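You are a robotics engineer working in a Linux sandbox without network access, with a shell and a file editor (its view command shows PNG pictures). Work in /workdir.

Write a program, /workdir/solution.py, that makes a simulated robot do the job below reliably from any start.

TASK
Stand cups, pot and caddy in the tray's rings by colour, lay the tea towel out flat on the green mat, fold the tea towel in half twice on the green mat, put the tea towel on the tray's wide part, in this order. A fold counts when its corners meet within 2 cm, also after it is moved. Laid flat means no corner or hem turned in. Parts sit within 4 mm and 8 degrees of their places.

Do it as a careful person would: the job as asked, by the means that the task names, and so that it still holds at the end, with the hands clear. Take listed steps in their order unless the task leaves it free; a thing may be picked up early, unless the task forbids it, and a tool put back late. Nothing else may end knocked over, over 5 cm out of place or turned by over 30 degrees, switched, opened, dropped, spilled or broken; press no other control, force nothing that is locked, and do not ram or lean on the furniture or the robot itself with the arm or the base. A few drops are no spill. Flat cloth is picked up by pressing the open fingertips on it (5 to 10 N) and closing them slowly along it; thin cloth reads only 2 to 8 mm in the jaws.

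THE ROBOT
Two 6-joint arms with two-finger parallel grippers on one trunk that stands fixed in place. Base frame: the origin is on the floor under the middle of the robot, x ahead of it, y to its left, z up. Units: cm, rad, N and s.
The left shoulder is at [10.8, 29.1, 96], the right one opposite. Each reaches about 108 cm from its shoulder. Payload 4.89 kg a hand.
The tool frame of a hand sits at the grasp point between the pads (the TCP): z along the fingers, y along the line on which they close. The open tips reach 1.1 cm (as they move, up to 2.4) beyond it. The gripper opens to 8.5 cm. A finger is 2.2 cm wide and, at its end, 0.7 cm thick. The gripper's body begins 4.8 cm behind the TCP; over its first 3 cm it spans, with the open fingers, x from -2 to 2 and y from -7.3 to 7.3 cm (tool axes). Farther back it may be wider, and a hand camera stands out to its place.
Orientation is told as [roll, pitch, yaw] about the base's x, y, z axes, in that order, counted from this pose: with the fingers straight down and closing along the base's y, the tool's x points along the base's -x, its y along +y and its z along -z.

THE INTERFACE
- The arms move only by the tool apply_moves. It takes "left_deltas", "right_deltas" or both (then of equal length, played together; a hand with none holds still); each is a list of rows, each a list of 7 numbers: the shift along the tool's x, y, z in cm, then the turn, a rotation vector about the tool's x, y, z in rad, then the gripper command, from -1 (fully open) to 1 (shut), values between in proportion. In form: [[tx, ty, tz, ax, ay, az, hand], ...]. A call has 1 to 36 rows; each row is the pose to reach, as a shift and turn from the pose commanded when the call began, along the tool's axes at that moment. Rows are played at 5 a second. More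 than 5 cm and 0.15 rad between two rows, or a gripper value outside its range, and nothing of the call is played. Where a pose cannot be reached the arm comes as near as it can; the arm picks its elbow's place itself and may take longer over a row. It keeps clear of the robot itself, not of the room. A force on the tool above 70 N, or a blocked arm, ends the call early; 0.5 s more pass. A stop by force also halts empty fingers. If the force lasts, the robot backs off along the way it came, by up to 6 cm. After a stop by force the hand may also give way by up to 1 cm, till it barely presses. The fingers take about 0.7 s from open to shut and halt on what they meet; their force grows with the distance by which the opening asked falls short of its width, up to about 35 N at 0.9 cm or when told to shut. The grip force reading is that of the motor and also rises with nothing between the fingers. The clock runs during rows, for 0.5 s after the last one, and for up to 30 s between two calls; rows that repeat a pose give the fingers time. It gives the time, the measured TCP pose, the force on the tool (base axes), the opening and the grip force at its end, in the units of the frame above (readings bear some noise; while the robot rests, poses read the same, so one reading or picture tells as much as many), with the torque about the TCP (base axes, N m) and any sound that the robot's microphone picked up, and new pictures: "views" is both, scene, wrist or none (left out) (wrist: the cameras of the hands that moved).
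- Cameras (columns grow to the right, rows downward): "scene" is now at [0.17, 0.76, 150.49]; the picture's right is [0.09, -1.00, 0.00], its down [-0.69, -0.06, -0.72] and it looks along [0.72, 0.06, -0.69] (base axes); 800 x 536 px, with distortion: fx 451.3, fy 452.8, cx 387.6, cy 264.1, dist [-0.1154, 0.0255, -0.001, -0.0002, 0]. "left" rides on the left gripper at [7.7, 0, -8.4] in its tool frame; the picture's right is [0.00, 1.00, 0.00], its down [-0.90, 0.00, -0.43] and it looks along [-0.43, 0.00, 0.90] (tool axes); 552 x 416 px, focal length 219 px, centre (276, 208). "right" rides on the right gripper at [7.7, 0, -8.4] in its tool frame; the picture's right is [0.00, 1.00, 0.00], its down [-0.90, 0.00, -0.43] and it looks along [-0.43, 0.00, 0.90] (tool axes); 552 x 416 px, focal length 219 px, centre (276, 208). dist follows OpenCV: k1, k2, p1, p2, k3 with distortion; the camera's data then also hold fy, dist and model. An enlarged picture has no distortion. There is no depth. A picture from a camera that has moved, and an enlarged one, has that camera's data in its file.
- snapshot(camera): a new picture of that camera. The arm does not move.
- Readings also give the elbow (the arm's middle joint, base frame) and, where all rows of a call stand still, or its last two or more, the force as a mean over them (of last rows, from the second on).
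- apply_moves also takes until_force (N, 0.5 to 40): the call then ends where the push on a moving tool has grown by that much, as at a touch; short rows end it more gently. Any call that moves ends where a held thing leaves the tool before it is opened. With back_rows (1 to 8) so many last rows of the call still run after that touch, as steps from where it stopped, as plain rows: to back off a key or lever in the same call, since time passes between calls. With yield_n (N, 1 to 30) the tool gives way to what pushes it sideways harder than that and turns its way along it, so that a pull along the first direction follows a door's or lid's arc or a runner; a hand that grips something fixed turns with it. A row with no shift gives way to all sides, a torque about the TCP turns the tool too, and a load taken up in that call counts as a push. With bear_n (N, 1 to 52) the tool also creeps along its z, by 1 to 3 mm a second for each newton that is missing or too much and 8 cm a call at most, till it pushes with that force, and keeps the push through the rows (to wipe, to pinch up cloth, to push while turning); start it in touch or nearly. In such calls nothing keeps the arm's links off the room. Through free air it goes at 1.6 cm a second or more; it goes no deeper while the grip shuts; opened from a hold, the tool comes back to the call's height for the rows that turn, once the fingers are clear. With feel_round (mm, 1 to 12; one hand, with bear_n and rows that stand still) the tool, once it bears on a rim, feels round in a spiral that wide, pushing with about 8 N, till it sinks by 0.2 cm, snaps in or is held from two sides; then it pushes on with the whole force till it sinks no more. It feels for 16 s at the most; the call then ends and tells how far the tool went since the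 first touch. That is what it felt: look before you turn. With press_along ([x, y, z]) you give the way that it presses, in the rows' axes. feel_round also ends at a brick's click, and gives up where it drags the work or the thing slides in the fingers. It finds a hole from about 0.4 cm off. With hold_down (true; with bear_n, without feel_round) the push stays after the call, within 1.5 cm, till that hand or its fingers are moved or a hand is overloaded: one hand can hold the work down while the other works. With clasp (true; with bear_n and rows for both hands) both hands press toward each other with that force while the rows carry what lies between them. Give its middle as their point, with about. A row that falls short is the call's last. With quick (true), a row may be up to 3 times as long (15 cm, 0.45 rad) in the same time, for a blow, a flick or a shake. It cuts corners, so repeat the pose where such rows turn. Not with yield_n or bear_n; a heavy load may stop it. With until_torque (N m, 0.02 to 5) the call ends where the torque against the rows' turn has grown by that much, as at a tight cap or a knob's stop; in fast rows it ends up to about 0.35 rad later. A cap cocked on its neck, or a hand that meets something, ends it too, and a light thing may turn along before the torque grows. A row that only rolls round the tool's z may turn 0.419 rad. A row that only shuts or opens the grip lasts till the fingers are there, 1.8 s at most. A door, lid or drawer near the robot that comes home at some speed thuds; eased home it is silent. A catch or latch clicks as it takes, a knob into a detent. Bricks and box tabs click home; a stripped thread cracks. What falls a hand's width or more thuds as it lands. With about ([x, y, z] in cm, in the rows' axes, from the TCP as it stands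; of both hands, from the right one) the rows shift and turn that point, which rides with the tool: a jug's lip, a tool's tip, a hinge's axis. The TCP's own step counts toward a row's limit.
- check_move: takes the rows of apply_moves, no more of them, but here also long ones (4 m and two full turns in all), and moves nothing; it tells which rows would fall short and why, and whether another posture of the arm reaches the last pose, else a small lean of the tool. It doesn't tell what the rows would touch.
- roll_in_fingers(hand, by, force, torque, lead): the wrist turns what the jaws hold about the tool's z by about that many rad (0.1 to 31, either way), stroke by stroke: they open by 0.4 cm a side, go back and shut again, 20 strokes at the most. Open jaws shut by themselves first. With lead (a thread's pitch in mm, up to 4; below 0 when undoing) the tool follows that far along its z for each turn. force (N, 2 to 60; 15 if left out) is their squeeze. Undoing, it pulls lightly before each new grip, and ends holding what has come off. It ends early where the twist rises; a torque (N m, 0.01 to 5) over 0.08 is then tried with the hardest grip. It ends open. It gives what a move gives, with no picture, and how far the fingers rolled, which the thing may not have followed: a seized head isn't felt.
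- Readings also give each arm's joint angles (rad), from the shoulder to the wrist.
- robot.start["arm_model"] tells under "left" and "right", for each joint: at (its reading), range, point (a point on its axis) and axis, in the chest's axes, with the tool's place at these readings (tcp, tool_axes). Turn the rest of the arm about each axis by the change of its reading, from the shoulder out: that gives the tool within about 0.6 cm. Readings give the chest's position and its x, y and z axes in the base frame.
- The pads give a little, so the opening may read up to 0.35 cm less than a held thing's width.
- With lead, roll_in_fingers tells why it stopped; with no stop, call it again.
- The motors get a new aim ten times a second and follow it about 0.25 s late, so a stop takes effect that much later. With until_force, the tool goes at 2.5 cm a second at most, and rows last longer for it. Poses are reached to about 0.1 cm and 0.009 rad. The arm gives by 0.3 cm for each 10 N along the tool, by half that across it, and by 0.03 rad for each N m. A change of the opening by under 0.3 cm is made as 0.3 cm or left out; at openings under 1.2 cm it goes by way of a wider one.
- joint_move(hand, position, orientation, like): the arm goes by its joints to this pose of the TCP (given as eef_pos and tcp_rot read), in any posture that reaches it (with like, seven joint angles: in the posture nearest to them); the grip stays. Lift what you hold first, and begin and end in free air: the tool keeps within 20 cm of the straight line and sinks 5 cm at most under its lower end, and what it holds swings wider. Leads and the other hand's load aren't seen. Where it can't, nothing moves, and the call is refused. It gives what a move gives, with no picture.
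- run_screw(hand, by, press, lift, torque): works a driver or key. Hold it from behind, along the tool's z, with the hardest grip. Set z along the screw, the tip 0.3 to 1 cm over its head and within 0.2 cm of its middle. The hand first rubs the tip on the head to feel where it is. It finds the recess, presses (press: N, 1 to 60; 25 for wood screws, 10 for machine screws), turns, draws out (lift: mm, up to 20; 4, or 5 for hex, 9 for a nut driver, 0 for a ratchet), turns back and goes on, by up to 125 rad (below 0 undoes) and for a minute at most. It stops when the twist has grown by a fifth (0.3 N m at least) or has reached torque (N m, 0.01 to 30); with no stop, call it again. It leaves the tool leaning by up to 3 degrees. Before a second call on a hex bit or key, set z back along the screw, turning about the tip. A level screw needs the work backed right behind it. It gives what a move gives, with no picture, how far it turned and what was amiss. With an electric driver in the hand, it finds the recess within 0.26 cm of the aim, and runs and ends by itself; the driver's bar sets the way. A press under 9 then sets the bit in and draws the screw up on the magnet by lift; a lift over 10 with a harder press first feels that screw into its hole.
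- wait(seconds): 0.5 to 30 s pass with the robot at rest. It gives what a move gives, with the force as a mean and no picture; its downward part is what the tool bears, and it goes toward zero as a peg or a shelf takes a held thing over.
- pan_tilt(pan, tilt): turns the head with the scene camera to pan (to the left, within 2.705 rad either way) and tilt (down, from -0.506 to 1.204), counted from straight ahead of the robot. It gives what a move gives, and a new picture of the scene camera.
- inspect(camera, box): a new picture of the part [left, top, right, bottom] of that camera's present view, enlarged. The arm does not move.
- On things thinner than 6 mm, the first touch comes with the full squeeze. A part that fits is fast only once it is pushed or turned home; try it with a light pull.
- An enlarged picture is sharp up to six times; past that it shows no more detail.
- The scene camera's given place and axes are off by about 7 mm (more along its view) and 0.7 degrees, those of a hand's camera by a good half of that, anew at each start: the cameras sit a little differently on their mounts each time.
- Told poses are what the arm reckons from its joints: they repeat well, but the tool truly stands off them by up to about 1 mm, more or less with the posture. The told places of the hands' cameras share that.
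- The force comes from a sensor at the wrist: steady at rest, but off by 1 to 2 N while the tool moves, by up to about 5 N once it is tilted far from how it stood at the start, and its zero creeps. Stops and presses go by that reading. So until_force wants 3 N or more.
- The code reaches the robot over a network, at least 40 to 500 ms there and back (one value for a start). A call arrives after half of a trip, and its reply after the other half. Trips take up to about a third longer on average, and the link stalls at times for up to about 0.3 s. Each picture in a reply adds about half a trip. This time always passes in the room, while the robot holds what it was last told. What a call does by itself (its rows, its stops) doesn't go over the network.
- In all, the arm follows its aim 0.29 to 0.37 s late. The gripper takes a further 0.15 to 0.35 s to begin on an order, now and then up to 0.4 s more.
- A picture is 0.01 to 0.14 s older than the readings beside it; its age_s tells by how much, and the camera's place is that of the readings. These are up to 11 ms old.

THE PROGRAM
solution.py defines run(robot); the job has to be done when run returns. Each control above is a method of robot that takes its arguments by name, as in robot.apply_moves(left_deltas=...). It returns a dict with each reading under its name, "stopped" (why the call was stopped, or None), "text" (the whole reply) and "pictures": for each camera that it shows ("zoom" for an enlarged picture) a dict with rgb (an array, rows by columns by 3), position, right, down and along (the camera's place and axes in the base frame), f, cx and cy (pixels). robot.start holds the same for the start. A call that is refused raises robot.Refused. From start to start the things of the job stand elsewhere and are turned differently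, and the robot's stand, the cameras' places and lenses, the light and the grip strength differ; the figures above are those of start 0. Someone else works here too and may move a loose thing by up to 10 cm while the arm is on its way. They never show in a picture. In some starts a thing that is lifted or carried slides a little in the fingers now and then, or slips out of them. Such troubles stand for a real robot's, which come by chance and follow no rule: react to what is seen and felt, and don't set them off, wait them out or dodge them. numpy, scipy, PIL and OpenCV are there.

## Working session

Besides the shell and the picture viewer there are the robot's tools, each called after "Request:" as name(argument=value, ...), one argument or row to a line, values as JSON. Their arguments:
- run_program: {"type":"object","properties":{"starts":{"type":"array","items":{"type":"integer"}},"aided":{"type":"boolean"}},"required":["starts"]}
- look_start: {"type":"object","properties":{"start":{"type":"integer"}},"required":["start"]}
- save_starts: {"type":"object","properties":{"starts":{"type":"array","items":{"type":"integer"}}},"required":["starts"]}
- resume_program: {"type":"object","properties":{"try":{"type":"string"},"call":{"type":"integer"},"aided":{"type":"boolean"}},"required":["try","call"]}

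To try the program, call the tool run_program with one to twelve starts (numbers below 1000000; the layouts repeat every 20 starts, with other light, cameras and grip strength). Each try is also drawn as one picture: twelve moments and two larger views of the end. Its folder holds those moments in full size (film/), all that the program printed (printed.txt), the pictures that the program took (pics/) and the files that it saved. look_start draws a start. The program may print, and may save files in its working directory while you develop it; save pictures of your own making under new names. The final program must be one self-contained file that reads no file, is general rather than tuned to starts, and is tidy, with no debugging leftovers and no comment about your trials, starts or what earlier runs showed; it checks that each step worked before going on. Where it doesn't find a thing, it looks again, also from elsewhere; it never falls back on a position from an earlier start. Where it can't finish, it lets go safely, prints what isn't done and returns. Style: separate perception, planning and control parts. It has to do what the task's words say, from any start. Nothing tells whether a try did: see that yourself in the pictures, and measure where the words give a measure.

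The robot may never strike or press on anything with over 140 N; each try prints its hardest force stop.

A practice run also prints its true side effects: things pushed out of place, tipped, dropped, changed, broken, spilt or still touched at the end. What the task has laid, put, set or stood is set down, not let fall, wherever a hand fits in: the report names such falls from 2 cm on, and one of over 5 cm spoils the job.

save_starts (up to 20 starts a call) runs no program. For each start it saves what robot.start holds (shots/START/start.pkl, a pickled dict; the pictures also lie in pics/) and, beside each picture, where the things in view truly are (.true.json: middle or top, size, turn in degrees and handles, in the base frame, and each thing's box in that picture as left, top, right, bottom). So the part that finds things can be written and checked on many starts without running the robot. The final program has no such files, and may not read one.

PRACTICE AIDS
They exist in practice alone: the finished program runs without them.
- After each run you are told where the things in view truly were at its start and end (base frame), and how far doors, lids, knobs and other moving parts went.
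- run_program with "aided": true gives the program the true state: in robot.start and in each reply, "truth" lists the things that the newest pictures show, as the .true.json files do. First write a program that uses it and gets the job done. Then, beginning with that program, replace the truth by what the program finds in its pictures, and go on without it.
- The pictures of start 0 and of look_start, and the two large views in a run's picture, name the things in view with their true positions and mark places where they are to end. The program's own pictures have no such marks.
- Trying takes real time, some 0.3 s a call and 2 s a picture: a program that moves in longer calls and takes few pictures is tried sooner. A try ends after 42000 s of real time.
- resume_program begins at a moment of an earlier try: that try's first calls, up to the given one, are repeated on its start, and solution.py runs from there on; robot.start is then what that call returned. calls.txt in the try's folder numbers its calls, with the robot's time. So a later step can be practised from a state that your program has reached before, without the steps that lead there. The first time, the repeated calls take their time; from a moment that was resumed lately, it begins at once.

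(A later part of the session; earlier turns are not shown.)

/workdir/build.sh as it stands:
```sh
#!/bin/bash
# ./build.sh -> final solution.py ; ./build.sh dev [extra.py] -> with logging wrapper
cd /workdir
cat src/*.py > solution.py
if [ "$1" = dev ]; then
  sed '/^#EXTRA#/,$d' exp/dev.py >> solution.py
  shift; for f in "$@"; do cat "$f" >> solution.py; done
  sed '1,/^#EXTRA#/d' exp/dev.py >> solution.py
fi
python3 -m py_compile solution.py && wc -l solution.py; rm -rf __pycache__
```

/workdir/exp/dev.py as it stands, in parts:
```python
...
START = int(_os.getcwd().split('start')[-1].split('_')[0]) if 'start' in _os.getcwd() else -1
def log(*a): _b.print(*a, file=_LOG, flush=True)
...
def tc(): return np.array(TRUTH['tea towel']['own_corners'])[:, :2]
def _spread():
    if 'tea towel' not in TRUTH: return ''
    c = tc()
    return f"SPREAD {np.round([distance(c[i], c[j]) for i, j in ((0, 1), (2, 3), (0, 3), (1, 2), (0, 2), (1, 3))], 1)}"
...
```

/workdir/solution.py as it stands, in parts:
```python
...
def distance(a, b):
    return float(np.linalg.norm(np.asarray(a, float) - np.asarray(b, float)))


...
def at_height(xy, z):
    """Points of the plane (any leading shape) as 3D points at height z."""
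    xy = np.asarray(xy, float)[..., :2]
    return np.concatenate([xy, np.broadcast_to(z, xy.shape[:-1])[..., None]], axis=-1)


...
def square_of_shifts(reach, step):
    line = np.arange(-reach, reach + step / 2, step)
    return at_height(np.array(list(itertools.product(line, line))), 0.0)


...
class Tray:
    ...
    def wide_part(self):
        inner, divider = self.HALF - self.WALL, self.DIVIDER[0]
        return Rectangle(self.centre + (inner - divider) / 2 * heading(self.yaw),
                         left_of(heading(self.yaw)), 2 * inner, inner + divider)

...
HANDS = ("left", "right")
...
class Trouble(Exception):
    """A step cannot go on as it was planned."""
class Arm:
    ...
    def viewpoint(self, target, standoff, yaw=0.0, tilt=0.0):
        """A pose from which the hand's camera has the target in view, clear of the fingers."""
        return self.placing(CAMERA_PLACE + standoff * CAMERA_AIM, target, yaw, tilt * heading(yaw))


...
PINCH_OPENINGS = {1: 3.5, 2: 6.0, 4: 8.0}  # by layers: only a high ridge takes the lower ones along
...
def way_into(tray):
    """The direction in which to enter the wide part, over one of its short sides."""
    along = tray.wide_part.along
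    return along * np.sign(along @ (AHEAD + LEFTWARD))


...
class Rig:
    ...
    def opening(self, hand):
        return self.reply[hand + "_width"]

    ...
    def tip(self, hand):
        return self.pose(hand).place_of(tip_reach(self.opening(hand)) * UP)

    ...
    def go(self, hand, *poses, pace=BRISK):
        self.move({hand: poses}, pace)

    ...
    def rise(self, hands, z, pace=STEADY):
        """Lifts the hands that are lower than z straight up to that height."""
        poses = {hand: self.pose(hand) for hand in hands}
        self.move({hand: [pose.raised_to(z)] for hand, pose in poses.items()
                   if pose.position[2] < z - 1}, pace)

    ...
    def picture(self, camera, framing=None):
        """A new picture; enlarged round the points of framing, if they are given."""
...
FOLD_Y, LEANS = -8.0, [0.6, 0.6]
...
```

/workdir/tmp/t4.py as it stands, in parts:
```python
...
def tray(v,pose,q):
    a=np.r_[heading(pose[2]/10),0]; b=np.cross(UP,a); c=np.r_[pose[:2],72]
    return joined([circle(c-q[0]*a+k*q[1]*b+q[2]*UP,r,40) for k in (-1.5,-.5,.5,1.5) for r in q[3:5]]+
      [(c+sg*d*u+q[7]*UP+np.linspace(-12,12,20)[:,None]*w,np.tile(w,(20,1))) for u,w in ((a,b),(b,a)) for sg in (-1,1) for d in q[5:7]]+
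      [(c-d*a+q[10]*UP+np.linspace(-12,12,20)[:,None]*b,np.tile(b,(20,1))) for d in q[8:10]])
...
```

```bash
cd /workdir; cat > exp/y4.py <<'E'
# repeated cycles with corner logging; variants by start
CAP[0] = 6000; ORDER = [21, 22, 24, 26, 29, 35, 40, 47, 51, 53, 56, 59]
V = ORDER.index(START) if START in ORDER else 0
F1_OPENING = (4.3, 6.0)[V % 2]; PINCH_OPENINGS[2] = (6.0, 6.0, 8.4)[V % 3]; LEANS[1] = (0.6, 0.95)[V // 6]
log('VARIANT', V, 'f1', F1_OPENING, 'f2', PINCH_OPENINGS[2], 'lean2', LEANS[1])
SNAP = [None]
def tlog(tag): log('TOWEL', tag, {k: v for k, v in TRUTH['tea towel'].items() if k not in ('name', 'box', 'own_corners')})
_lf = lay_flat
def lay_flat(rig, table, ts):
    SNAP[0] = False; r = _lf(rig, table, ts); SNAP[0] = True; log('FLAT', np.array(TRUTH['tea towel']['own_corners']).tolist()); tlog('flat'); return r
def snap(rig, tag):
    if not SNAP[0]: return
    tips = [rig.tip(h) for h in HANDS if rig.asked[h] == 0.0] or [rig.tip('left')]
    pts = np.array([t + d for t in tips for d in ((10, 12, 3), (-10, -12, 3))] + [at_height(t + d, 72.0) for t in tips for d in ((12, 14, 0), (-12, -14, 0))])
    rig.picture('scene', pts); log('SNAP', tag, np.array(TRUTH['tea towel']['own_corners']).tolist(), _spread(), [rig.opening(h) for h in HANDS], [np.round(t, 1).tolist() for t in tips])
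def _snapped(name):
    f = globals()[name]
    def g(rig, *a, **k):
        r = f(rig, *a, **k); snap(rig, name); return r
    globals()[name] = g
for _n in ('take_cloth', 'carry_cloth'): _snapped(_n)
_fh = free_hands
def free_hands(rig, table):
    SNAP[0] = False; _fh(rig, table)
_pc = plan_crease
def plan_crease(arms, ends, z, layers):
    PINCH_OPENINGS[1] = F1_OPENING
    try: return _pc(arms, ends, z, layers)
    finally: PINCH_OPENINGS[1] = 3.5
def worst():
    c = tc(); return max(distance(c[i], c[j]) for i, j in ((0, 1), (2, 3), (0, 3), (1, 2)))
def close_ups(rig, hand, z, yaw_out):
    c = at_height(tc().mean(axis=0), z)
    rig.picture(hand, c + square_of_shifts(5.0, 10.0)); log('CLOSE top', np.array(TRUTH['tea towel']['own_corners']).tolist())
    if yaw_out is not None:
        try:
            rig.go(hand, rig.arms[hand].viewpoint(c, 24.0, yaw_out, 0.75))
            rig.picture(hand, c + square_of_shifts(4.0, 8.0)); log('CLOSE side')
            rig.rise([hand], z + 25)
        except Trouble as t: log('no side view', t)
_f2 = fold_second
def fold_second(rig, table, towel):
    log('HALF', np.array(TRUTH['tea towel']['own_corners']).tolist()); tlog('half')
    r = _f2(rig, table, towel); log('PACKET', np.array(TRUTH['tea towel']['own_corners']).tolist(), _spread()); tlog('packet')
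    close_ups(rig, 'right', table.z + 0.3, 1.3 if V % 2 else None)
    if worst() > 3.0: raise Trouble('dev: bad packet')
    return r
_lw = look_at_wide_part
def look_at_wide_part(rig, tray):
    r = _lw(rig, tray); log('TRAY', np.array(TRUTH['tea towel']['own_corners']).tolist(), _spread(), tray.wide_part.centre, way_into(tray)); tlog('tray')
    close_ups(rig, 'left', tray.floor_z + 0.3, None)
    return r
_ft = fold_onto_tray
def fold_onto_tray(rig, table, ts):
    while True:
        try: _ft(rig, table, ts); log('CYCLE DONE', _spread())
        except Trouble as t: log('CYCLE FAILED', t)
        if _time.time() - _T0 > CAP[0] - 1900: return
E
./build.sh dev exp/y4.py; python3 -c "
import ast,sys
src=open('/workdir/solution.py').read(); ast.parse(src)"; python3 -m pyflakes solution.py 2>/dev/null | head
```

```text
2388 solution.py
```

Request:
run_program(
  starts=[21,22,24,26,29,35,40,47,51,53,56,59],
  aided=true,
)

```text
start 21: the program ran to its end; ended at 405 s after 168 calls; force stops 0; side effects: tea sugar broken; picture: runs/023_start21/film.png
truly, at the start (base frame, cm): tea tray middle [89.1, 35.4, 73.0], turned -1.0 degrees; small tea cup middle [64.2, 16.4, 74.6], turned -98.0 degrees; small tea cup middle [93.2, 15.1, 74.6], turned 136.0 degrees; sugar pot middle [53.0, 20.7, 74.8], turned 40.0 degrees; tea caddy middle [80.2, 15.9, 74.8], turned 12.0 degrees; tea towel middle [62.6, 38.7, 73.8], its own corners [[67.2, 50.2, 72.1], [59.4, 44.7, 72.1], [65.4, 24.5, 72.1], [63.4, 33.5, 75.0]], 22% lying open; green mat top [79.0, -15.2, 72.0], turned -90.0 degrees; tray's wide part top [92.9, 35.3, 72.6], turned -1.0 degrees
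truly, at the end (base frame, cm): tea tray middle [89.1, 35.4, 73.0], turned -1.0 degrees; small tea cup middle [78.8, 25.3, 75.2], turned -98.0 degrees; small tea cup middle [78.9, 32.1, 75.2], turned 135.0 degrees; sugar pot middle [454.0, -674.6, -5997.3], turned 42.0 degrees; tea caddy middle [80.2, 15.9, 74.8], turned 12.0 degrees; tea towel middle [62.6, 38.7, 73.8], its own corners [[67.2, 50.2, 72.1], [59.4, 44.7, 72.1], [65.4, 24.5, 72.1], [63.4, 33.5, 75.0]], 22% lying open; green mat top [79.0, -15.2, 72.0], turned -90.0 degrees; tray's wide part top [92.9, 35.3, 72.6], turned -1.0 degrees; folded yellow t-shirt middle [63.8, -61.4, 75.1], turned 1.0 degrees; folded yellow t-shirt middle [63.5, -61.6, 73.0], turned -1.0 degrees; microfibre cloth middle [60.1, 82.9, 74.3], its own corners [[42.4, 98.7, 74.3], [44.5, 66.4, 74.3], [76.8, 67.8, 74.4], [74.7, 100.0, 74.3]], 100% lying open
Looking again: stopped in row 6 (left hand): the held thing left the tool; the commanded pose is now the measured one.
Looking again: the pot is not between the fingers.
Looking again: the pot is not between the fingers.
Looking again: the pot is not between the fingers.
Looking again: the pot is not between the fingers.
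Looking again: the pot is not between the fingers.
Looking again: the pot is not between the fingers.
Looking again: the pot is not between the fingers.
Looking again: the pot is not between the fingers.
Looking again: the pot is not between the fingers.
Stopped: not all of the cups, pot and caddy could be stood in their rings. Not done: stand cups, pot and caddy in their rings; spread the towel, fold it twice and put it on the tray; make sure that cups, pot and caddy still stand in their rings.

start 22: the program crashed; ended at 1046 s after 418 calls; force stops 0; side effects: tea towel is still touched; picture: runs/023_start22/film.png
truly, at the start (base frame, cm): tea tray middle [94.6, 36.7, 73.0], turned -1.0 degrees; small tea cup middle [65.4, 13.2, 74.6], turned 105.0 degrees; small tea cup middle [90.3, 16.1, 74.6], turned -85.0 degrees; sugar pot middle [59.0, 22.5, 74.8], turned 96.0 degrees; tea caddy middle [74.7, 17.9, 74.8], turned -87.0 degrees; tea towel middle [71.5, 35.4, 74.0], its own corners [[70.4, 47.9, 72.1], [65.5, 40.0, 72.1], [78.4, 23.5, 72.1], [79.6, 26.5, 72.1]], 21% lying open; green mat top [84.0, -15.2, 72.0], turned -90.0 degrees; tray's wide part top [98.3, 36.6, 72.6], turned -1.0 degrees; microfibre cloth middle [65.1, 82.9, 74.3], its own corners [[47.4, 98.7, 74.3], [49.5, 66.4, 74.3], [81.8, 67.8, 74.4], [79.7, 100.0, 74.3]], 100% lying open
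truly, at the end (base frame, cm): tea tray middle [94.6, 36.7, 73.0], turned -1.0 degrees; small tea cup middle [84.3, 26.7, 75.2], turned 104.0 degrees; small tea cup middle [84.3, 33.6, 75.2], turned -85.0 degrees; sugar pot middle [84.5, 40.3, 75.4], turned 99.0 degrees; tea caddy middle [84.7, 47.0, 75.4], turned -87.0 degrees; tea towel middle [76.9, -15.6, 88.7], its own corners [[78.4, -37.5, 75.4], [77.4, -36.0, 99.0], [76.6, 5.6, 100.2], [79.8, 3.4, 77.5]], 11% lying open; green mat top [84.0, -15.2, 72.0], turned -90.0 degrees; tray's wide part top [98.3, 36.6, 72.6], turned -1.0 degrees; folded yellow t-shirt middle [68.8, -61.4, 75.1], turned 1.0 degrees; folded yellow t-shirt middle [68.5, -61.6, 73.0], turned -1.0 degrees; yellow t-shirt middle [92.2, -62.8, 75.8], its own corners (two of the hem, then the upper outer ends) [[90.0, -65.8, 72.5], [91.0, -60.0, 72.5], [89.0, -53.4, 72.5], [96.6, -67.8, 72.5]], the middle of its top edge [92.7, -59.3, 78.4], 17% lying open; shirt basket middle [91.7, -61.7, 74.7], turned -90.0 degrees
truly, parts that move: window handle turns from 0 (shut) to 90 (open) degrees: 0 at the start, 0 to 0 on the way, 0 at the end
Traceback (most recent call last):
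  File "solution.py", line 2385, in run
    try: _run(_Spy(robot))
         ~~~~^^^^^^^^^^^^^
  File "solution.py", line 2208, in run
    fold_onto_tray(rig, table, tea_set)
    ~~~~~~~~~~~~~~^^^^^^^^^^^^^^^^^^^^^
  File "solution.py", line 2380, in fold_onto_tray
    try: _ft(rig, table, ts); log('CYCLE DONE', _spread())
         ~~~^^^^^^^^^^^^^^^^
  File "solution.py", line 2311, in g
    return f(*a, **k)
  File "solution.py", line 2171, in fold_onto_tray
    flat = lay_flat(rig, table, tea_set)
  File "solution.py", line 2334, in lay_flat
    SNAP[0] = False; r = _lf(rig, table, ts); SNAP[0] = True; log('FLAT', np.array(TRUTH['tea towel']['own_corners']).tolist()); tlog('flat'); return r
                         ~~~^^^^^^^^^^^^^^^^
  File "solution.py", line 2054, in lay_flat
    ways.append(open_further(rig, table, towel, misses, ways))
                ~~~~~~~~~~~~^^^^^^^^^^^^^^^^^^^^^^^^^^^^^^^^^
  File "solution.py", line 2311, in g
    return f(*a, **k)
  File "solution.py", line 2012, in open_further
    return spread_out(rig, table, pinches, way)
  File "solution.py", line 2311, in g
    return f(*a, **k)
  File "solution.py", line 1970, in spread_out
    hold.span = pull_taut(rig) - 0.5
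                ~~~~~~~~~^^^^^
  File "solution.py", line 2249, in g
    r = f(*a, **k)
  File "solution.py", line 1625, in pull_taut
    rig.play(path_rows(paths, 0.3), until_force=3.0)
    ~~~~~~~~^^^^^^^^^^^^^^^^^^^^^^^^^^^^^^^^^^^^^^^^
  File "solution.py", line 1486, in play
    self.reply = self.call("apply_moves", **deltas, **options)
                 ~~~~~~~~~^^^^^^^^^^^^^^^^^^^^^^^^^^^^^^^^^^^^
  File "solution.py", line 1455, in call
    return getattr(self.robot, control)(**arguments)
           ~~~~~~~~~~~~~~~~~~~~~~~~~~~~^^^^^^^^^^^^^
  File "solution.py", line 2233, in call
    if _time.time() - _T0 > CAP[0]: raise RuntimeError('dev time cap')
                                    ^^^^^^^^^^^^^^^^^^^^^^^^^^^^^^^^^^
RuntimeError: dev time cap

start 24: the program crashed; ended at 1028 s after 405 calls; force stops 0; side effects: tea towel is still touched; picture: runs/023_start24/film.png
truly, at the start (base frame, cm): tea tray middle [97.4, 35.9, 73.0], turned 99.0 degrees; small tea cup middle [72.5, 15.6, 74.6], turned -98.0 degrees; small tea cup middle [93.8, 13.4, 74.6], turned -34.0 degrees; sugar pot middle [64.0, 17.7, 74.8], turned -11.0 degrees; tea caddy middle [82.2, 13.4, 74.8], turned -108.0 degrees; tea towel middle [71.1, 36.2, 73.9], its own corners [[69.7, 48.0, 72.1], [64.6, 40.0, 72.1], [78.0, 22.4, 72.1], [80.3, 28.3, 72.1]], 22% lying open; green mat top [89.0, -15.2, 72.0], turned -90.0 degrees; tray's wide part top [96.8, 39.6, 72.6], turned 99.0 degrees
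truly, at the end (base frame, cm): tea tray middle [97.4, 35.9, 73.0], turned 99.0 degrees; small tea cup middle [102.2, 26.5, 75.2], turned -98.0 degrees; small tea cup middle [108.9, 27.6, 75.2], turned -16.0 degrees; sugar pot middle [95.6, 25.4, 75.4], turned -11.0 degrees; tea caddy middle [88.9, 24.3, 75.4], turned -110.0 degrees; tea towel middle [79.0, -14.3, 73.2], its own corners [[94.1, 2.3, 72.2], [76.7, 0.8, 74.0], [70.6, -29.3, 76.5], [84.5, -14.6, 73.6]], 34% lying open; green mat top [89.0, -15.2, 72.0], turned -90.0 degrees; tray's wide part top [96.8, 39.6, 72.6], turned 99.0 degrees; folded yellow t-shirt middle [73.8, -61.4, 75.1], turned 1.0 degrees; folded yellow t-shirt middle [73.5, -61.6, 73.0], turned -1.0 degrees; shirt basket middle [96.7, -61.7, 74.7], turned -90.0 degrees; yellow t-shirt middle [97.2, -62.8, 75.8], its own corners (two of the hem, then the upper outer ends) [[95.0, -65.8, 72.5], [96.0, -60.0, 72.5], [94.0, -53.4, 72.5], [101.6, -67.8, 72.5]], the middle of its top edge [97.7, -59.3, 78.4], 17% lying open
truly, parts that move: window handle turns from 0 (shut) to 90 (open) degrees: 0 at the start, 0 to 0 on the way, 0 at the end
  fold_onto_tray(rig, table, tea_set)
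    ~~~~~~~~~~~~~~^^^^^^^^^^^^^^^^^^^^^
  File "solution.py", line 2380, in fold_onto_tray
    try: _ft(rig, table, ts); log('CYCLE DONE', _spread())
         ~~~^^^^^^^^^^^^^^^^
  File "solution.py", line 2311, in g
    return f(*a, **k)
  File "solution.py", line 2171, in fold_onto_tray
    flat = lay_flat(rig, table, tea_set)
  File "solution.py", line 2334, in lay_flat
    SNAP[0] = False; r = _lf(rig, table, ts); SNAP[0] = True; log('FLAT', np.array(TRUTH['tea towel']['own_corners']).tolist()); tlog('flat'); return r
                         ~~~^^^^^^^^^^^^^^^^
  File "solution.py", line 2059, in lay_flat
    free_hands(rig, table)
    ~~~~~~~~~~^^^^^^^^^^^^
  File "solution.py", line 2348, in free_hands
    SNAP[0] = False; _fh(rig, table)
                     ~~~^^^^^^^^^^^^
  File "solution.py", line 2311, in g
    return f(*a, **k)
  File "solution.py", line 2031, in free_hands
    draw_out(rig, table, hand, pinch)
    ~~~~~~~~^^^^^^^^^^^^^^^^^^^^^^^^^
  File "solution.py", line 1934, in draw_out
    carry_cloth(rig, {hand: [
    ~~~~~~~~~~~^^^^^^^^^^^^^^
        pinch.at(pinch.spot, table.z + 12), pinch.at(pinch.spot, table.z + hang + 1, turned / 2),
        ^^^^^^^^^^^^^^^^^^^^^^^^^^^^^^^^^^^^^^^^^^^^^^^^^^^^^^^^^^^^^^^^^^^^^^^^^^^^^^^^^^^^^^^^^
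        *(pinch.at(last + (travel - gone) * TRAIL[hand], table.z + height, turned)
        ^^^^^^^^^^^^^^^^^^^^^^^^^^^^^^^^^^^^^^^^^^^^^^^^^^^^^^^^^^^^^^^^^^^^^^^^^^
          for gone, height in laying_track(hang - 1.0, travel, 1.6))]}, 4.0)
          ^^^^^^^^^^^^^^^^^^^^^^^^^^^^^^^^^^^^^^^^^^^^^^^^^^^^^^^^^^^^^^^^^^
  File "solution.py", line 2343, in g
    r = f(rig, *a, **k); snap(rig, name); return r
  File "solution.py", line 1613, in carry_cloth
    rig.move(paths, pace)
    ~~~~~~~~^^^^^^^^^^^^^
  File "solution.py", line 1499, in move
    if paths and not self.play(path_rows(paths, pace)):
                     ~~~~~~~~~^^^^^^^^^^^^^^^^^^^^^^^^
  File "solution.py", line 1486, in play
    self.reply = self.call("apply_moves", **deltas, **options)
                 ~~~~~~~~~^^^^^^^^^^^^^^^^^^^^^^^^^^^^^^^^^^^^
  File "solution.py", line 1455, in call
    return getattr(self.robot, control)(**arguments)
           ~~~~~~~~~~~~~~~~~~~~~~~~~~~~^^^^^^^^^^^^^
  File "solution.py", line 2233, in call
    if _time.time() - _T0 > CAP[0]: raise RuntimeError('dev time cap')
                                    ^^^^^^^^^^^^^^^^^^^^^^^^^^^^^^^^^^
RuntimeError: dev time cap

start 26: the program ran to its end; ended at 836 s after 313 calls; force stops 0; side effects: none; picture: runs/023_start26/film.png
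truly, at the start (base frame, cm): tea tray middle [92.4, 31.1, 73.0], turned 1.0 degrees; small tea cup middle [70.0, 8.7, 74.6], turned -1.0 degrees; small tea cup middle [93.9, 9.4, 74.6], turned 107.0 degrees; sugar pot middle [60.5, 14.8, 74.8], turned -98.0 degrees; tea caddy middle [82.8, 8.3, 74.8], turned 103.0 degrees; tea towel middle [63.6, 31.8, 74.1], its own corners [[62.6, 43.2, 72.1], [58.3, 35.9, 72.1], [71.6, 18.7, 72.1], [59.8, 24.8, 74.5]], 20% lying open; green mat top [84.0, -20.2, 72.0], turned -90.0 degrees; tray's wide part top [96.1, 31.2, 72.6], turned 1.0 degrees
truly, at the end (base frame, cm): tea tray middle [92.4, 31.1, 73.0], turned 1.0 degrees; small tea cup middle [82.3, 20.8, 75.2], turned -1.0 degrees; small tea cup middle [82.3, 27.6, 75.2], turned 89.0 degrees; sugar pot middle [82.3, 34.3, 75.4], turned -99.0 degrees; tea caddy middle [81.9, 41.2, 75.4], turned 104.0 degrees; tea towel middle [96.1, 28.2, 73.7], its own corners [[102.3, 18.4, 72.9], [103.5, 21.4, 73.1], [104.1, 21.2, 72.8], [103.1, 19.9, 72.8]], 19% lying open; green mat top [84.0, -20.2, 72.0], turned -90.0 degrees; tray's wide part top [96.1, 31.2, 72.6], turned 1.0 degrees; microfibre cloth middle [65.1, 77.9, 74.3], its own corners [[47.4, 93.7, 74.3], [49.5, 61.4, 74.3], [81.8, 62.8, 74.4], [79.7, 95.0, 74.3]], 100% lying open; folded yellow t-shirt middle [68.8, -66.4, 75.1], turned 1.0 degrees; folded yellow t-shirt middle [68.5, -66.6, 73.0], turned -1.0 degrees
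truly, parts that move: window handle turns from 0 (shut) to 90 (open) degrees: 0 at the start, 0 to 0 on the way, 0 at the end
Looking again: the cup is no longer where it was.
Beginning anew with the towel: the folded towel's corners do not meet.
Done.

start 29: the program crashed; ended at 929 s after 343 calls; force stops 0; side effects: tea towel is still touched; picture: runs/023_start29/film.png
truly, at the start (base frame, cm): tea tray middle [94.0, 41.1, 73.0], turned 3.0 degrees; small tea cup middle [68.6, 22.0, 74.6], turned -72.0 degrees; small tea cup middle [93.5, 18.1, 74.6], turned -96.0 degrees; sugar pot middle [60.3, 10.0, 74.8], turned -10.0 degrees; tea caddy middle [83.6, 20.4, 74.8], turned -89.0 degrees; tea towel middle [69.6, 41.0, 73.9], its own corners [[70.2, 53.2, 72.3], [64.8, 45.5, 72.1], [73.7, 26.6, 72.1], [63.7, 36.0, 72.8]], 18% lying open; green mat top [84.0, -10.2, 72.0], turned -90.0 degrees; tray's wide part top [97.7, 41.3, 72.6], turned 3.0 degrees
truly, at the end (base frame, cm): tea tray middle [94.0, 41.1, 73.0], turned 3.0 degrees; small tea cup middle [84.3, 30.3, 75.2], turned -72.0 degrees; small tea cup middle [84.0, 37.1, 75.2], turned -96.0 degrees; sugar pot middle [83.7, 43.9, 75.4], turned -10.0 degrees; tea caddy middle [83.3, 50.7, 75.4], turned -90.0 degrees; tea towel middle [76.8, -9.3, 72.2], its own corners [[63.2, 13.3, 72.4], [89.4, 11.1, 72.1], [87.6, -31.8, 72.1], [64.8, -27.5, 72.5]], 93% lying open; green mat top [84.0, -10.2, 72.0], turned -90.0 degrees; tray's wide part top [97.7, 41.3, 72.6], turned 3.0 degrees; shirt basket middle [91.7, -56.7, 74.7], turned -90.0 degrees; yellow t-shirt middle [92.2, -57.8, 75.8], its own corners (two of the hem, then the upper outer ends) [[90.0, -60.8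, 72.5], [91.0, -55.0, 72.5], [89.0, -48.4, 72.5], [96.6, -62.8, 72.5]], the middle of its top edge [92.7, -54.3, 78.4], 17% lying open; folded yellow t-shirt middle [68.8, -56.4, 75.1], turned 1.0 degrees; folded yellow t-shirt middle [68.5, -56.6, 73.0], turned -1.0 degrees
truly, parts that move: window handle turns from 0 (shut) to 90 (open) degrees: 0 at the start, 0 to 0 on the way, 0 at the end
 the fingers.
Traceback (most recent call last):
  File "solution.py", line 2385, in run
    try: _run(_Spy(robot))
         ~~~~^^^^^^^^^^^^^
  File "solution.py", line 2208, in run
    fold_onto_tray(rig, table, tea_set)
    ~~~~~~~~~~~~~~^^^^^^^^^^^^^^^^^^^^^
  File "solution.py", line 2380, in fold_onto_tray
    try: _ft(rig, table, ts); log('CYCLE DONE', _spread())
         ~~~^^^^^^^^^^^^^^^^
  File "solution.py", line 2311, in g
    return f(*a, **k)
  File "solution.py", line 2171, in fold_onto_tray
    flat = lay_flat(rig, table, tea_set)
  File "solution.py", line 2334, in lay_flat
    SNAP[0] = False; r = _lf(rig, table, ts); SNAP[0] = True; log('FLAT', np.array(TRUTH['tea towel']['own_corners']).tolist()); tlog('flat'); return r
                         ~~~^^^^^^^^^^^^^^^^
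  File "solution.py", line 2054, in lay_flat
    ways.append(open_further(rig, table, towel, misses, ways))
                ~~~~~~~~~~~~^^^^^^^^^^^^^^^^^^^^^^^^^^^^^^^^^
  File "solution.py", line 2311, in g
    return f(*a, **k)
  File "solution.py", line 2012, in open_further
    return spread_out(rig, table, pinches, way)
  File "solution.py", line 2311, in g
    return f(*a, **k)
  File "solution.py", line 1969, in spread_out
    carry_cloth(rig, hold.paths(hold.lifting(middle, math.pi / 2, table.z, hang + 2.8)), 4.0)
    ~~~~~~~~~~~^^^^^^^^^^^^^^^^^^^^^^^^^^^^^^^^^^^^^^^^^^^^^^^^^^^^^^^^^^^^^^^^^^^^^^^^^^^^^^
  File "solution.py", line 2343, in g
    r = f(rig, *a, **k); snap(rig, name); return r
  File "solution.py", line 1613, in carry_cloth
    rig.move(paths, pace)
    ~~~~~~~~^^^^^^^^^^^^^
  File "solution.py", line 1499, in move
    if paths and not self.play(path_rows(paths, pace)):
                     ~~~~~~~~~^^^^^^^^^^^^^^^^^^^^^^^^
  File "solution.py", line 1486, in play
    self.reply = self.call("apply_moves", **deltas, **options)
                 ~~~~~~~~~^^^^^^^^^^^^^^^^^^^^^^^^^^^^^^^^^^^^
  File "solution.py", line 1455, in call
    return getattr(self.robot, control)(**arguments)
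           ~~~~~~~~~~~~~~~~~~~~~~~~~~~~^^^^^^^^^^^^^
  File "solution.py", line 2233, in call
    if _time.time() - _T0 > CAP[0]: raise RuntimeError('dev time cap')
                                    ^^^^^^^^^^^^^^^^^^^^^^^^^^^^^^^^^^
RuntimeError: dev time cap

start 35: the program crashed; ended at 1046 s after 434 calls; force stops 0; side effects: tea towel is still touched; picture: runs/023_start35/film.png
truly, at the start (base frame, cm): tea tray middle [91.6, 26.4, 73.0], turned 3.0 degrees; small tea cup middle [70.6, 5.5, 74.6], turned -68.0 degrees; small tea cup middle [89.1, 4.9, 74.6], turned -69.0 degrees; sugar pot middle [60.0, 4.1, 74.8], turned -88.0 degrees; tea caddy middle [81.2, 6.3, 74.8], turned -90.0 degrees; tea towel middle [66.7, 28.5, 74.0], its own corners [[68.6, 39.7, 72.1], [62.7, 33.1, 72.1], [71.3, 13.9, 72.1], [61.3, 25.7, 74.1]], 20% lying open; green mat top [84.0, -25.2, 72.0], turned -90.0 degrees; tray's wide part top [95.4, 26.6, 72.6], turned 3.0 degrees
truly, at the end (base frame, cm): tea tray middle [91.6, 26.4, 73.0], turned 3.0 degrees; small tea cup middle [81.1, 36.2, 75.2], turned -67.0 degrees; small tea cup middle [81.3, 29.3, 75.2], turned -96.0 degrees; sugar pot middle [81.9, 15.7, 75.4], turned -87.0 degrees; tea caddy middle [81.6, 22.5, 75.4], turned -90.0 degrees; tea towel middle [75.8, -16.3, 72.6], its own corners [[65.6, -26.9, 72.3], [84.5, -25.3, 72.3], [86.6, -26.5, 72.6], [65.4, -26.5, 72.2]], 35% lying open; green mat top [84.0, -25.2, 72.0], turned -90.0 degrees; tray's wide part top [95.4, 26.6, 72.6], turned 3.0 degrees
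truly, parts that move: window handle turns from 0 (shut) to 90 (open) degrees: 0 at the start, 0 to 0 on the way, 0 at the end
Looking again: the tray is no longer where it was.
Beginning anew with the towel: the folded towel's corners do not meet.
Traceback (most recent call last):
  File "solution.py", line 2385, in run
    try: _run(_Spy(robot))
         ~~~~^^^^^^^^^^^^^
  File "solution.py", line 2208, in run
    fold_onto_tray(rig, table, tea_set)
    ~~~~~~~~~~~~~~^^^^^^^^^^^^^^^^^^^^^
  File "solution.py", line 2380, in fold_onto_tray
    try: _ft(rig, table, ts); log('CYCLE DONE', _spread())
         ~~~^^^^^^^^^^^^^^^^
  File "solution.py", line 2311, in g
    return f(*a, **k)
  File "solution.py", line 2173, in fold_onto_tray
    packet = fold_second(rig, table, fold_first(rig, table, flat))
  File "solution.py", line 2368, in fold_second
    r = _f2(rig, table, towel); log('PACKET', np.array(TRUTH['tea towel']['own_corners']).tolist(), _spread()); tlog('packet')
  File "solution.py", line 2311, in g
    return f(*a, **k)
  File "solution.py", line 2122, in fold_second
    pinches = pinch_both_layers(rig, table, towel)
  File "solution.py", line 2111, in pinch_both_layers
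    take_cloth(rig, pinches, table.clear_z)
    ~~~~~~~~~~^^^^^^^^^^^^^^^^^^^^^^^^^^^^^
  File "solution.py", line 2343, in g
    r = f(rig, *a, **k); snap(rig, name); return r
                         ~~~~^^^^^^^^^^^
  File "solution.py", line 2339, in snap
    rig.picture('scene', pts); log('SNAP', tag, np.array(TRUTH['tea towel']['own_corners']).tolist(), _spread(), [rig.opening(h) for h in HANDS], [np.round(t, 1).tolist() for t in tips])
    ~~~~~~~~~~~^^^^^^^^^^^^^^
  File "solution.py", line 1570, in picture
    return self.call("inspect", camera=camera, box=box)["pictures"]["zoom"]
           ~~~~~~~~~^^^^^^^^^^^^^^^^^^^^^^^^^^^^^^^^^^^
  File "solution.py", line 1455, in call
    return getattr(self.robot, control)(**arguments)
           ~~~~~~~~~~~~~~~~~~~~~~~~~~~~^^^^^^^^^^^^^
  File "solution.py", line 2233, in call
    if _time.time() - _T0 > CAP[0]: raise RuntimeError('dev time cap')
                                    ^^^^^^^^^^^^^^^^^^^^^^^^^^^^^^^^^^
RuntimeError: dev time cap

start 40: the program ran to its end; ended at 422 s after 180 calls; force stops 1, the hardest at 71 N; side effects: none; picture: runs/023_start40/film.png
truly, at the start (base frame, cm): tea tray middle [95.0, 37.6, 73.0], turned -90.0 degrees; small tea cup middle [75.8, 15.7, 74.6], turned 102.0 degrees; small tea cup middle [94.4, 15.8, 74.6], turned -115.0 degrees; sugar pot middle [66.0, 18.6, 74.8], turned -113.0 degrees; tea caddy middle [85.2, 15.7, 74.8], turned 167.0 degrees; tea towel middle [72.8, 36.7, 73.8], its own corners [[71.5, 49.4, 72.2], [67.0, 41.7, 72.1], [78.2, 22.4, 72.1], [68.9, 30.4, 74.0]], 19% lying open; green mat top [89.0, -15.2, 72.0], turned -90.0 degrees; tray's wide part top [95.0, 33.8, 72.6], turned -90.0 degrees
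truly, at the end (base frame, cm): tea tray middle [95.0, 37.6, 73.0], turned -90.0 degrees; small tea cup middle [74.5, 23.8, 74.8], turned 99.0 degrees; small tea cup middle [91.6, 47.6, 75.2], turned -98.0 degrees; sugar pot middle [98.4, 47.7, 75.4], turned -116.0 degrees; tea caddy middle [105.3, 47.5, 75.4], turned 168.0 degrees; tea towel middle [72.7, 36.7, 73.8], its own corners [[71.5, 49.4, 72.2], [67.0, 41.7, 72.1], [77.6, 22.2, 72.1], [68.4, 31.2, 73.7]], 19% lying open; green mat top [89.0, -15.2, 72.0], turned -90.0 degrees; tray's wide part top [95.0, 33.8, 72.6], turned -90.0 degrees; folded yellow t-shirt middle [73.8, -61.4, 75.1], turned 1.0 degrees; folded yellow t-shirt middle [73.5, -61.6, 73.0], turned -1.0 degrees; microfibre cloth middle [70.1, 82.9, 74.3], its own corners [[52.4, 98.7, 74.3], [54.5, 66.4, 74.3], [86.7, 67.8, 74.4], [84.7, 100.1, 74.3]], 100% lying open
Looking again: stopped in row 15 (right hand): the force on the tool passed its limit at 71 N (the readings are from after the stop); the commanded pose is now the measured one.
Looking again: stopped in row 6 (left hand): the held thing left the tool; the commanded pose is now the measured one.
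Looking again: stopped in row 7 (left hand): the held thing left the tool; the commanded pose is now the measured one.
Looking again: stopped in row 6 (left hand): the held thing left the tool; the commanded pose is now the measured one.
Looking again: the cup is no longer where it was.
Looking again: the cup is no longer where it was.
Looking again: the cup is no longer where it was.
Looking again: the cup is not between the fingers.
Looking again: the cup is no longer where it was.
Looking again: the cup is no longer where it was.
Looking again: the cup is not between the fingers.
Stopped: not all of the cups, pot and caddy could be stood in their rings. Not done: stand cups, pot and caddy in their rings; spread the towel, fold it twice and put it on the tray; make sure that cups, pot and caddy still stand in their rings.

start 47: the program crashed; ended at 974 s after 334 calls; force stops 0; side effects: none; picture: runs/023_start47/film.png
truly, at the start (base frame, cm): tea tray middle [95.1, 30.9, 73.0], turned 3.0 degrees; small tea cup middle [71.5, 10.8, 74.6], turned -109.0 degrees; small tea cup middle [87.7, 10.7, 74.6], turned -105.0 degrees; sugar pot middle [62.3, 9.0, 74.8], turned -134.0 degrees; tea caddy middle [80.0, 8.0, 74.8], turned -83.0 degrees; tea towel middle [69.0, 34.4, 74.1], its own corners [[70.3, 47.2, 72.1], [64.3, 40.7, 72.1], [72.5, 20.5, 72.1], [73.5, 25.8, 72.1]], 21% lying open; green mat top [84.0, -20.2, 72.0], turned -90.0 degrees; tray's wide part top [98.8, 31.1, 72.6], turned 3.0 degrees
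truly, at the end (base frame, cm): tea tray middle [95.1, 30.9, 73.0], turned 3.0 degrees; small tea cup middle [85.5, 20.2, 75.2], turned -110.0 degrees; small tea cup middle [85.1, 27.0, 75.2], turned -105.0 degrees; sugar pot middle [84.8, 33.8, 75.4], turned -134.0 degrees; tea caddy middle [84.4, 40.5, 75.4], turned -83.0 degrees; tea towel middle [75.0, -21.4, 72.1], its own corners [[89.9, 0.0, 72.1], [62.0, -0.9, 73.1], [60.1, -43.2, 72.1], [89.6, -43.1, 72.5]], 100% lying open; green mat top [84.0, -20.2, 72.0], turned -90.0 degrees; tray's wide part top [98.8, 31.1, 72.6], turned 3.0 degrees; folded yellow t-shirt middle [68.8, -66.4, 75.1], turned 1.0 degrees; folded yellow t-shirt middle [68.5, -66.6, 73.0], turned -1.0 degrees; shirt basket middle [91.7, -66.7, 74.7], turned -90.0 degrees; yellow t-shirt middle [92.2, -67.8, 75.8], its own corners (two of the hem, then the upper outer ends) [[90.0, -70.8, 72.5], [91.0, -65.0, 72.5], [89.0, -58.4, 72.5], [96.6, -72.8, 72.5]], the middle of its top edge [92.7, -64.3, 78.4], 17% lying open
Looking again: the cup is no longer where it was.
Looking again: the fingers did not catch the towel.
Traceback (most recent call last):
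  File "solution.py", line 2385, in run
    try: _run(_Spy(robot))
         ~~~~^^^^^^^^^^^^^
  File "solution.py", line 2208, in run
    fold_onto_tray(rig, table, tea_set)
    ~~~~~~~~~~~~~~^^^^^^^^^^^^^^^^^^^^^
  File "solution.py", line 2380, in fold_onto_tray
    try: _ft(rig, table, ts); log('CYCLE DONE', _spread())
         ~~~^^^^^^^^^^^^^^^^
  File "solution.py", line 2311, in g
    return f(*a, **k)
  File "solution.py", line 2171, in fold_onto_tray
    flat = lay_flat(rig, table, tea_set)
  File "solution.py", line 2334, in lay_flat
    SNAP[0] = False; r = _lf(rig, table, ts); SNAP[0] = True; log('FLAT', np.array(TRUTH['tea towel']['own_corners']).tolist()); tlog('flat'); return r
                         ~~~^^^^^^^^^^^^^^^^
  File "solution.py", line 2041, in lay_flat
    towel = look_at_mat(rig, table)
  File "solution.py", line 2249, in g
    r = f(*a, **k)
  File "solution.py", line 1918, in look_at_mat
    rig.move({"left": [Pose([table.near_x + 5.0, table.left_y + 22.0, table.z + 24.0], -0.6)],
    ~~~~~~~~^^^^^^^^^^^^^^^^^^^^^^^^^^^^^^^^^^^^^^^^^^^^^^^^^^^^^^^^^^^^^^^^^^^^^^^^^^^^^^^^^^
  File "solution.py", line 1499, in move
    if paths and not self.play(path_rows(paths, pace)):
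                     ~~~~~~~~~^^^^^^^^^^^^^^^^^^^^^^^^
  File "solution.py", line 1486, in play
    self.reply = self.call("apply_moves", **deltas, **options)
                 ~~~~~~~~~^^^^^^^^^^^^^^^^^^^^^^^^^^^^^^^^^^^^
  File "solution.py", line 1455, in call
    return getattr(self.robot, control)(**arguments)
           ~~~~~~~~~~~~~~~~~~~~~~~~~~~~^^^^^^^^^^^^^
  File "solution.py", line 2233, in call
    if _time.time() - _T0 > CAP[0]: raise RuntimeError('dev time cap')
                                    ^^^^^^^^^^^^^^^^^^^^^^^^^^^^^^^^^^
RuntimeError: dev time cap

start 51: the program crashed; ended at 859 s after 326 calls; force stops 0; side effects: tea towel is still touched; picture: runs/023_start51/film.png
truly, at the start (base frame, cm): tea tray middle [92.0, 37.3, 73.0], turned 4.0 degrees; small tea cup middle [66.8, 13.4, 74.6], turned -167.0 degrees; small tea cup middle [84.0, 16.7, 74.6], turned -153.0 degrees; sugar pot middle [54.8, 21.5, 74.8], turned -93.0 degrees; tea caddy middle [74.4, 13.0, 74.8], turned -94.0 degrees; tea towel middle [62.6, 38.7, 74.2], its own corners [[66.4, 49.4, 72.1], [59.5, 45.0, 72.1], [64.0, 23.4, 73.6], [61.5, 36.6, 77.8]], 19% lying open; green mat top [79.0, -15.2, 72.0], turned -90.0 degrees; tray's wide part top [95.7, 37.5, 72.6], turned 4.0 degrees
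truly, at the end (base frame, cm): tea tray middle [92.0, 37.3, 73.0], turned 4.0 degrees; small tea cup middle [82.6, 26.4, 75.2], turned -167.0 degrees; small tea cup middle [82.1, 33.3, 75.2], turned -153.0 degrees; sugar pot middle [81.6, 40.1, 75.4], turned -112.0 degrees; tea caddy middle [81.2, 46.8, 75.4], turned -95.0 degrees; tea towel middle [69.7, -17.6, 72.8], its own corners [[81.0, -27.2, 72.4], [60.6, -27.8, 72.1], [60.9, -28.1, 72.9], [79.5, -27.6, 72.5]], 34% lying open; green mat top [79.0, -15.2, 72.0], turned -90.0 degrees; tray's wide part top [95.7, 37.5, 72.6], turned 4.0 degrees; folded yellow t-shirt middle [63.8, -61.4, 75.1], turned 1.0 degrees; folded yellow t-shirt middle [63.5, -61.6, 73.0], turned -1.0 degrees; shirt basket middle [86.7, -61.7, 74.7], turned -90.0 degrees; yellow t-shirt middle [87.2, -62.8, 75.8], its own corners (two of the hem, then the upper outer ends) [[85.0, -65.8, 72.5], [86.0, -60.0, 72.5], [84.0, -53.4, 72.5], [91.6, -67.8, 72.5]], the middle of its top edge [87.7, -59.3, 78.4], 17% lying open
Beginning anew with the towel: the folded towel's corners do not meet.
Looking again: the left arm fell short of a pose.
Traceback (most recent call last):
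  File "solution.py", line 2385, in run
    try: _run(_Spy(robot))
         ~~~~^^^^^^^^^^^^^
  File "solution.py", line 2208, in run
    fold_onto_tray(rig, table, tea_set)
    ~~~~~~~~~~~~~~^^^^^^^^^^^^^^^^^^^^^
  File "solution.py", line 2380, in fold_onto_tray
    try: _ft(rig, table, ts); log('CYCLE DONE', _spread())
         ~~~^^^^^^^^^^^^^^^^
  File "solution.py", line 2311, in g
    return f(*a, **k)
  File "solution.py", line 2173, in fold_onto_tray
    packet = fold_second(rig, table, fold_first(rig, table, flat))
  File "solution.py", line 2368, in fold_second
    r = _f2(rig, table, towel); log('PACKET', np.array(TRUTH['tea towel']['own_corners']).tolist(), _spread()); tlog('packet')
  File "solution.py", line 2311, in g
    return f(*a, **k)
  File "solution.py", line 2122, in fold_second
    pinches = pinch_both_layers(rig, table, towel)
  File "solution.py", line 2111, in pinch_both_layers
    take_cloth(rig, pinches, table.clear_z)
    ~~~~~~~~~~^^^^^^^^^^^^^^^^^^^^^^^^^^^^^
  File "solution.py", line 2343, in g
    r = f(rig, *a, **k); snap(rig, name); return r
                         ~~~~^^^^^^^^^^^
  File "solution.py", line 2339, in snap
    rig.picture('scene', pts); log('SNAP', tag, np.array(TRUTH['tea towel']['own_corners']).tolist(), _spread(), [rig.opening(h) for h in HANDS], [np.round(t, 1).tolist() for t in tips])
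    ~~~~~~~~~~~^^^^^^^^^^^^^^
  File "solution.py", line 1570, in picture
    return self.call("inspect", camera=camera, box=box)["pictures"]["zoom"]
           ~~~~~~~~~^^^^^^^^^^^^^^^^^^^^^^^^^^^^^^^^^^^
  File "solution.py", line 1455, in call
    return getattr(self.robot, control)(**arguments)
           ~~~~~~~~~~~~~~~~~~~~~~~~~~~~^^^^^^^^^^^^^
  File "solution.py", line 2233, in call
    if _time.time() - _T0 > CAP[0]: raise RuntimeError('dev time cap')
                                    ^^^^^^^^^^^^^^^^^^^^^^^^^^^^^^^^^^
RuntimeError: dev time cap

start 53: the program crashed; ended at 1002 s after 396 calls; force stops 0; side effects: tea towel is still touched; picture: runs/023_start53/film.png
truly, at the start (base frame, cm): tea tray middle [92.2, 35.3, 73.0], turned -3.0 degrees; small tea cup middle [68.4, 17.4, 74.6], turned -155.0 degrees; small tea cup middle [87.7, 14.7, 74.6], turned -93.0 degrees; sugar pot middle [58.3, 22.1, 74.8], turned -144.0 degrees; tea caddy middle [77.4, 15.3, 74.8], turned -88.0 degrees; tea towel middle [67.8, 36.7, 73.8], its own corners [[66.5, 49.4, 72.2], [62.0, 41.7, 72.1], [73.2, 22.4, 72.1], [63.9, 30.4, 74.0]], 19% lying open; green mat top [84.0, -15.2, 72.0], turned -90.0 degrees; tray's wide part top [95.9, 35.1, 72.6], turned -3.0 degrees
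truly, at the end (base frame, cm): tea tray middle [92.1, 35.2, 73.0], turned -3.0 degrees; small tea cup middle [81.4, 25.5, 75.2], turned -154.0 degrees; small tea cup middle [82.0, 32.2, 75.2], turned -94.0 degrees; sugar pot middle [82.2, 38.9, 75.4], turned -144.0 degrees; tea caddy middle [82.6, 45.8, 75.4], turned -88.0 degrees; tea towel middle [77.2, -15.1, 72.3], its own corners [[63.4, -34.0, 72.1], [90.3, -32.2, 72.1], [91.8, 4.0, 72.5], [62.5, 3.1, 72.6]], 85% lying open; green mat top [84.0, -15.2, 72.0], turned -90.0 degrees; tray's wide part top [95.9, 35.0, 72.6], turned -3.0 degrees
Looking again: the cup is no longer where it was.
Beginning anew with the towel: the folded towel's corners do not meet.
Looking again: the fingers did not catch the towel.
Traceback (most recent call last):
  File "solution.py", line 2385, in run
    try: _run(_Spy(robot))
         ~~~~^^^^^^^^^^^^^
  File "solution.py", line 2208, in run
    fold_onto_tray(rig, table, tea_set)
    ~~~~~~~~~~~~~~^^^^^^^^^^^^^^^^^^^^^
  File "solution.py", line 2380, in fold_onto_tray
    try: _ft(rig, table, ts); log('CYCLE DONE', _spread())
         ~~~^^^^^^^^^^^^^^^^
  File "solution.py", line 2311, in g
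    return f(*a, **k)
  File "solution.py", line 2173, in fold_onto_tray
    packet = fold_second(rig, table, fold_first(rig, table, flat))
                                     ~~~~~~~~~~^^^^^^^^^^^^^^^^^^
  File "solution.py", line 2311, in g
    return f(*a, **k)
  File "solution.py", line 2098, in fold_first
    take_cloth(rig, pinches, table.clear_z)
    ~~~~~~~~~~^^^^^^^^^^^^^^^^^^^^^^^^^^^^^
  File "solution.py", line 2343, in g
    r = f(rig, *a, **k); snap(rig, name); return r
                         ~~~~^^^^^^^^^^^
  File "solution.py", line 2339, in snap
    rig.picture('scene', pts); log('SNAP', tag, np.array(TRUTH['tea towel']['own_corners']).tolist(), _spread(), [rig.opening(h) for h in HANDS], [np.round(t, 1).tolist() for t in tips])
    ~~~~~~~~~~~^^^^^^^^^^^^^^
  File "solution.py", line 1570, in picture
    return self.call("inspect", camera=camera, box=box)["pictures"]["zoom"]
           ~~~~~~~~~^^^^^^^^^^^^^^^^^^^^^^^^^^^^^^^^^^^
  File "solution.py", line 1455, in call
    return getattr(self.robot, control)(**arguments)
           ~~~~~~~~~~~~~~~~~~~~~~~~~~~~^^^^^^^^^^^^^
  File "solution.py", line 2233, in call
    if _time.time() - _T0 > CAP[0]: raise RuntimeError('dev time cap')
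                                    ^^^^^^^^^^^^^^^^^^^^^^^^^^^^^^^^^^
RuntimeError: dev time cap

start 56: the program crashed; ended at 957 s after 353 calls; force stops 0; side effects: tea towel is still touched; picture: runs/023_start56/film.png
truly, at the start (base frame, cm): tea tray middle [92.2, 36.1, 73.0], turned 80.0 degrees; small tea cup middle [66.0, 15.0, 74.6], turned -86.0 degrees; small tea cup middle [85.1, 14.3, 74.6], turned -77.0 degrees; sugar pot middle [55.5, 21.1, 74.8], turned -95.0 degrees; tea caddy middle [73.2, 14.1, 74.8], turned -92.0 degrees; tea towel middle [59.2, 38.7, 73.8], its own corners [[56.5, 51.0, 72.2], [52.1, 44.8, 72.1], [67.0, 25.7, 72.7], [67.3, 27.8, 72.2]], 25% lying open; green mat top [79.0, -15.2, 72.0], turned -90.0 degrees; tray's wide part top [92.9, 39.8, 72.6], turned 80.0 degrees
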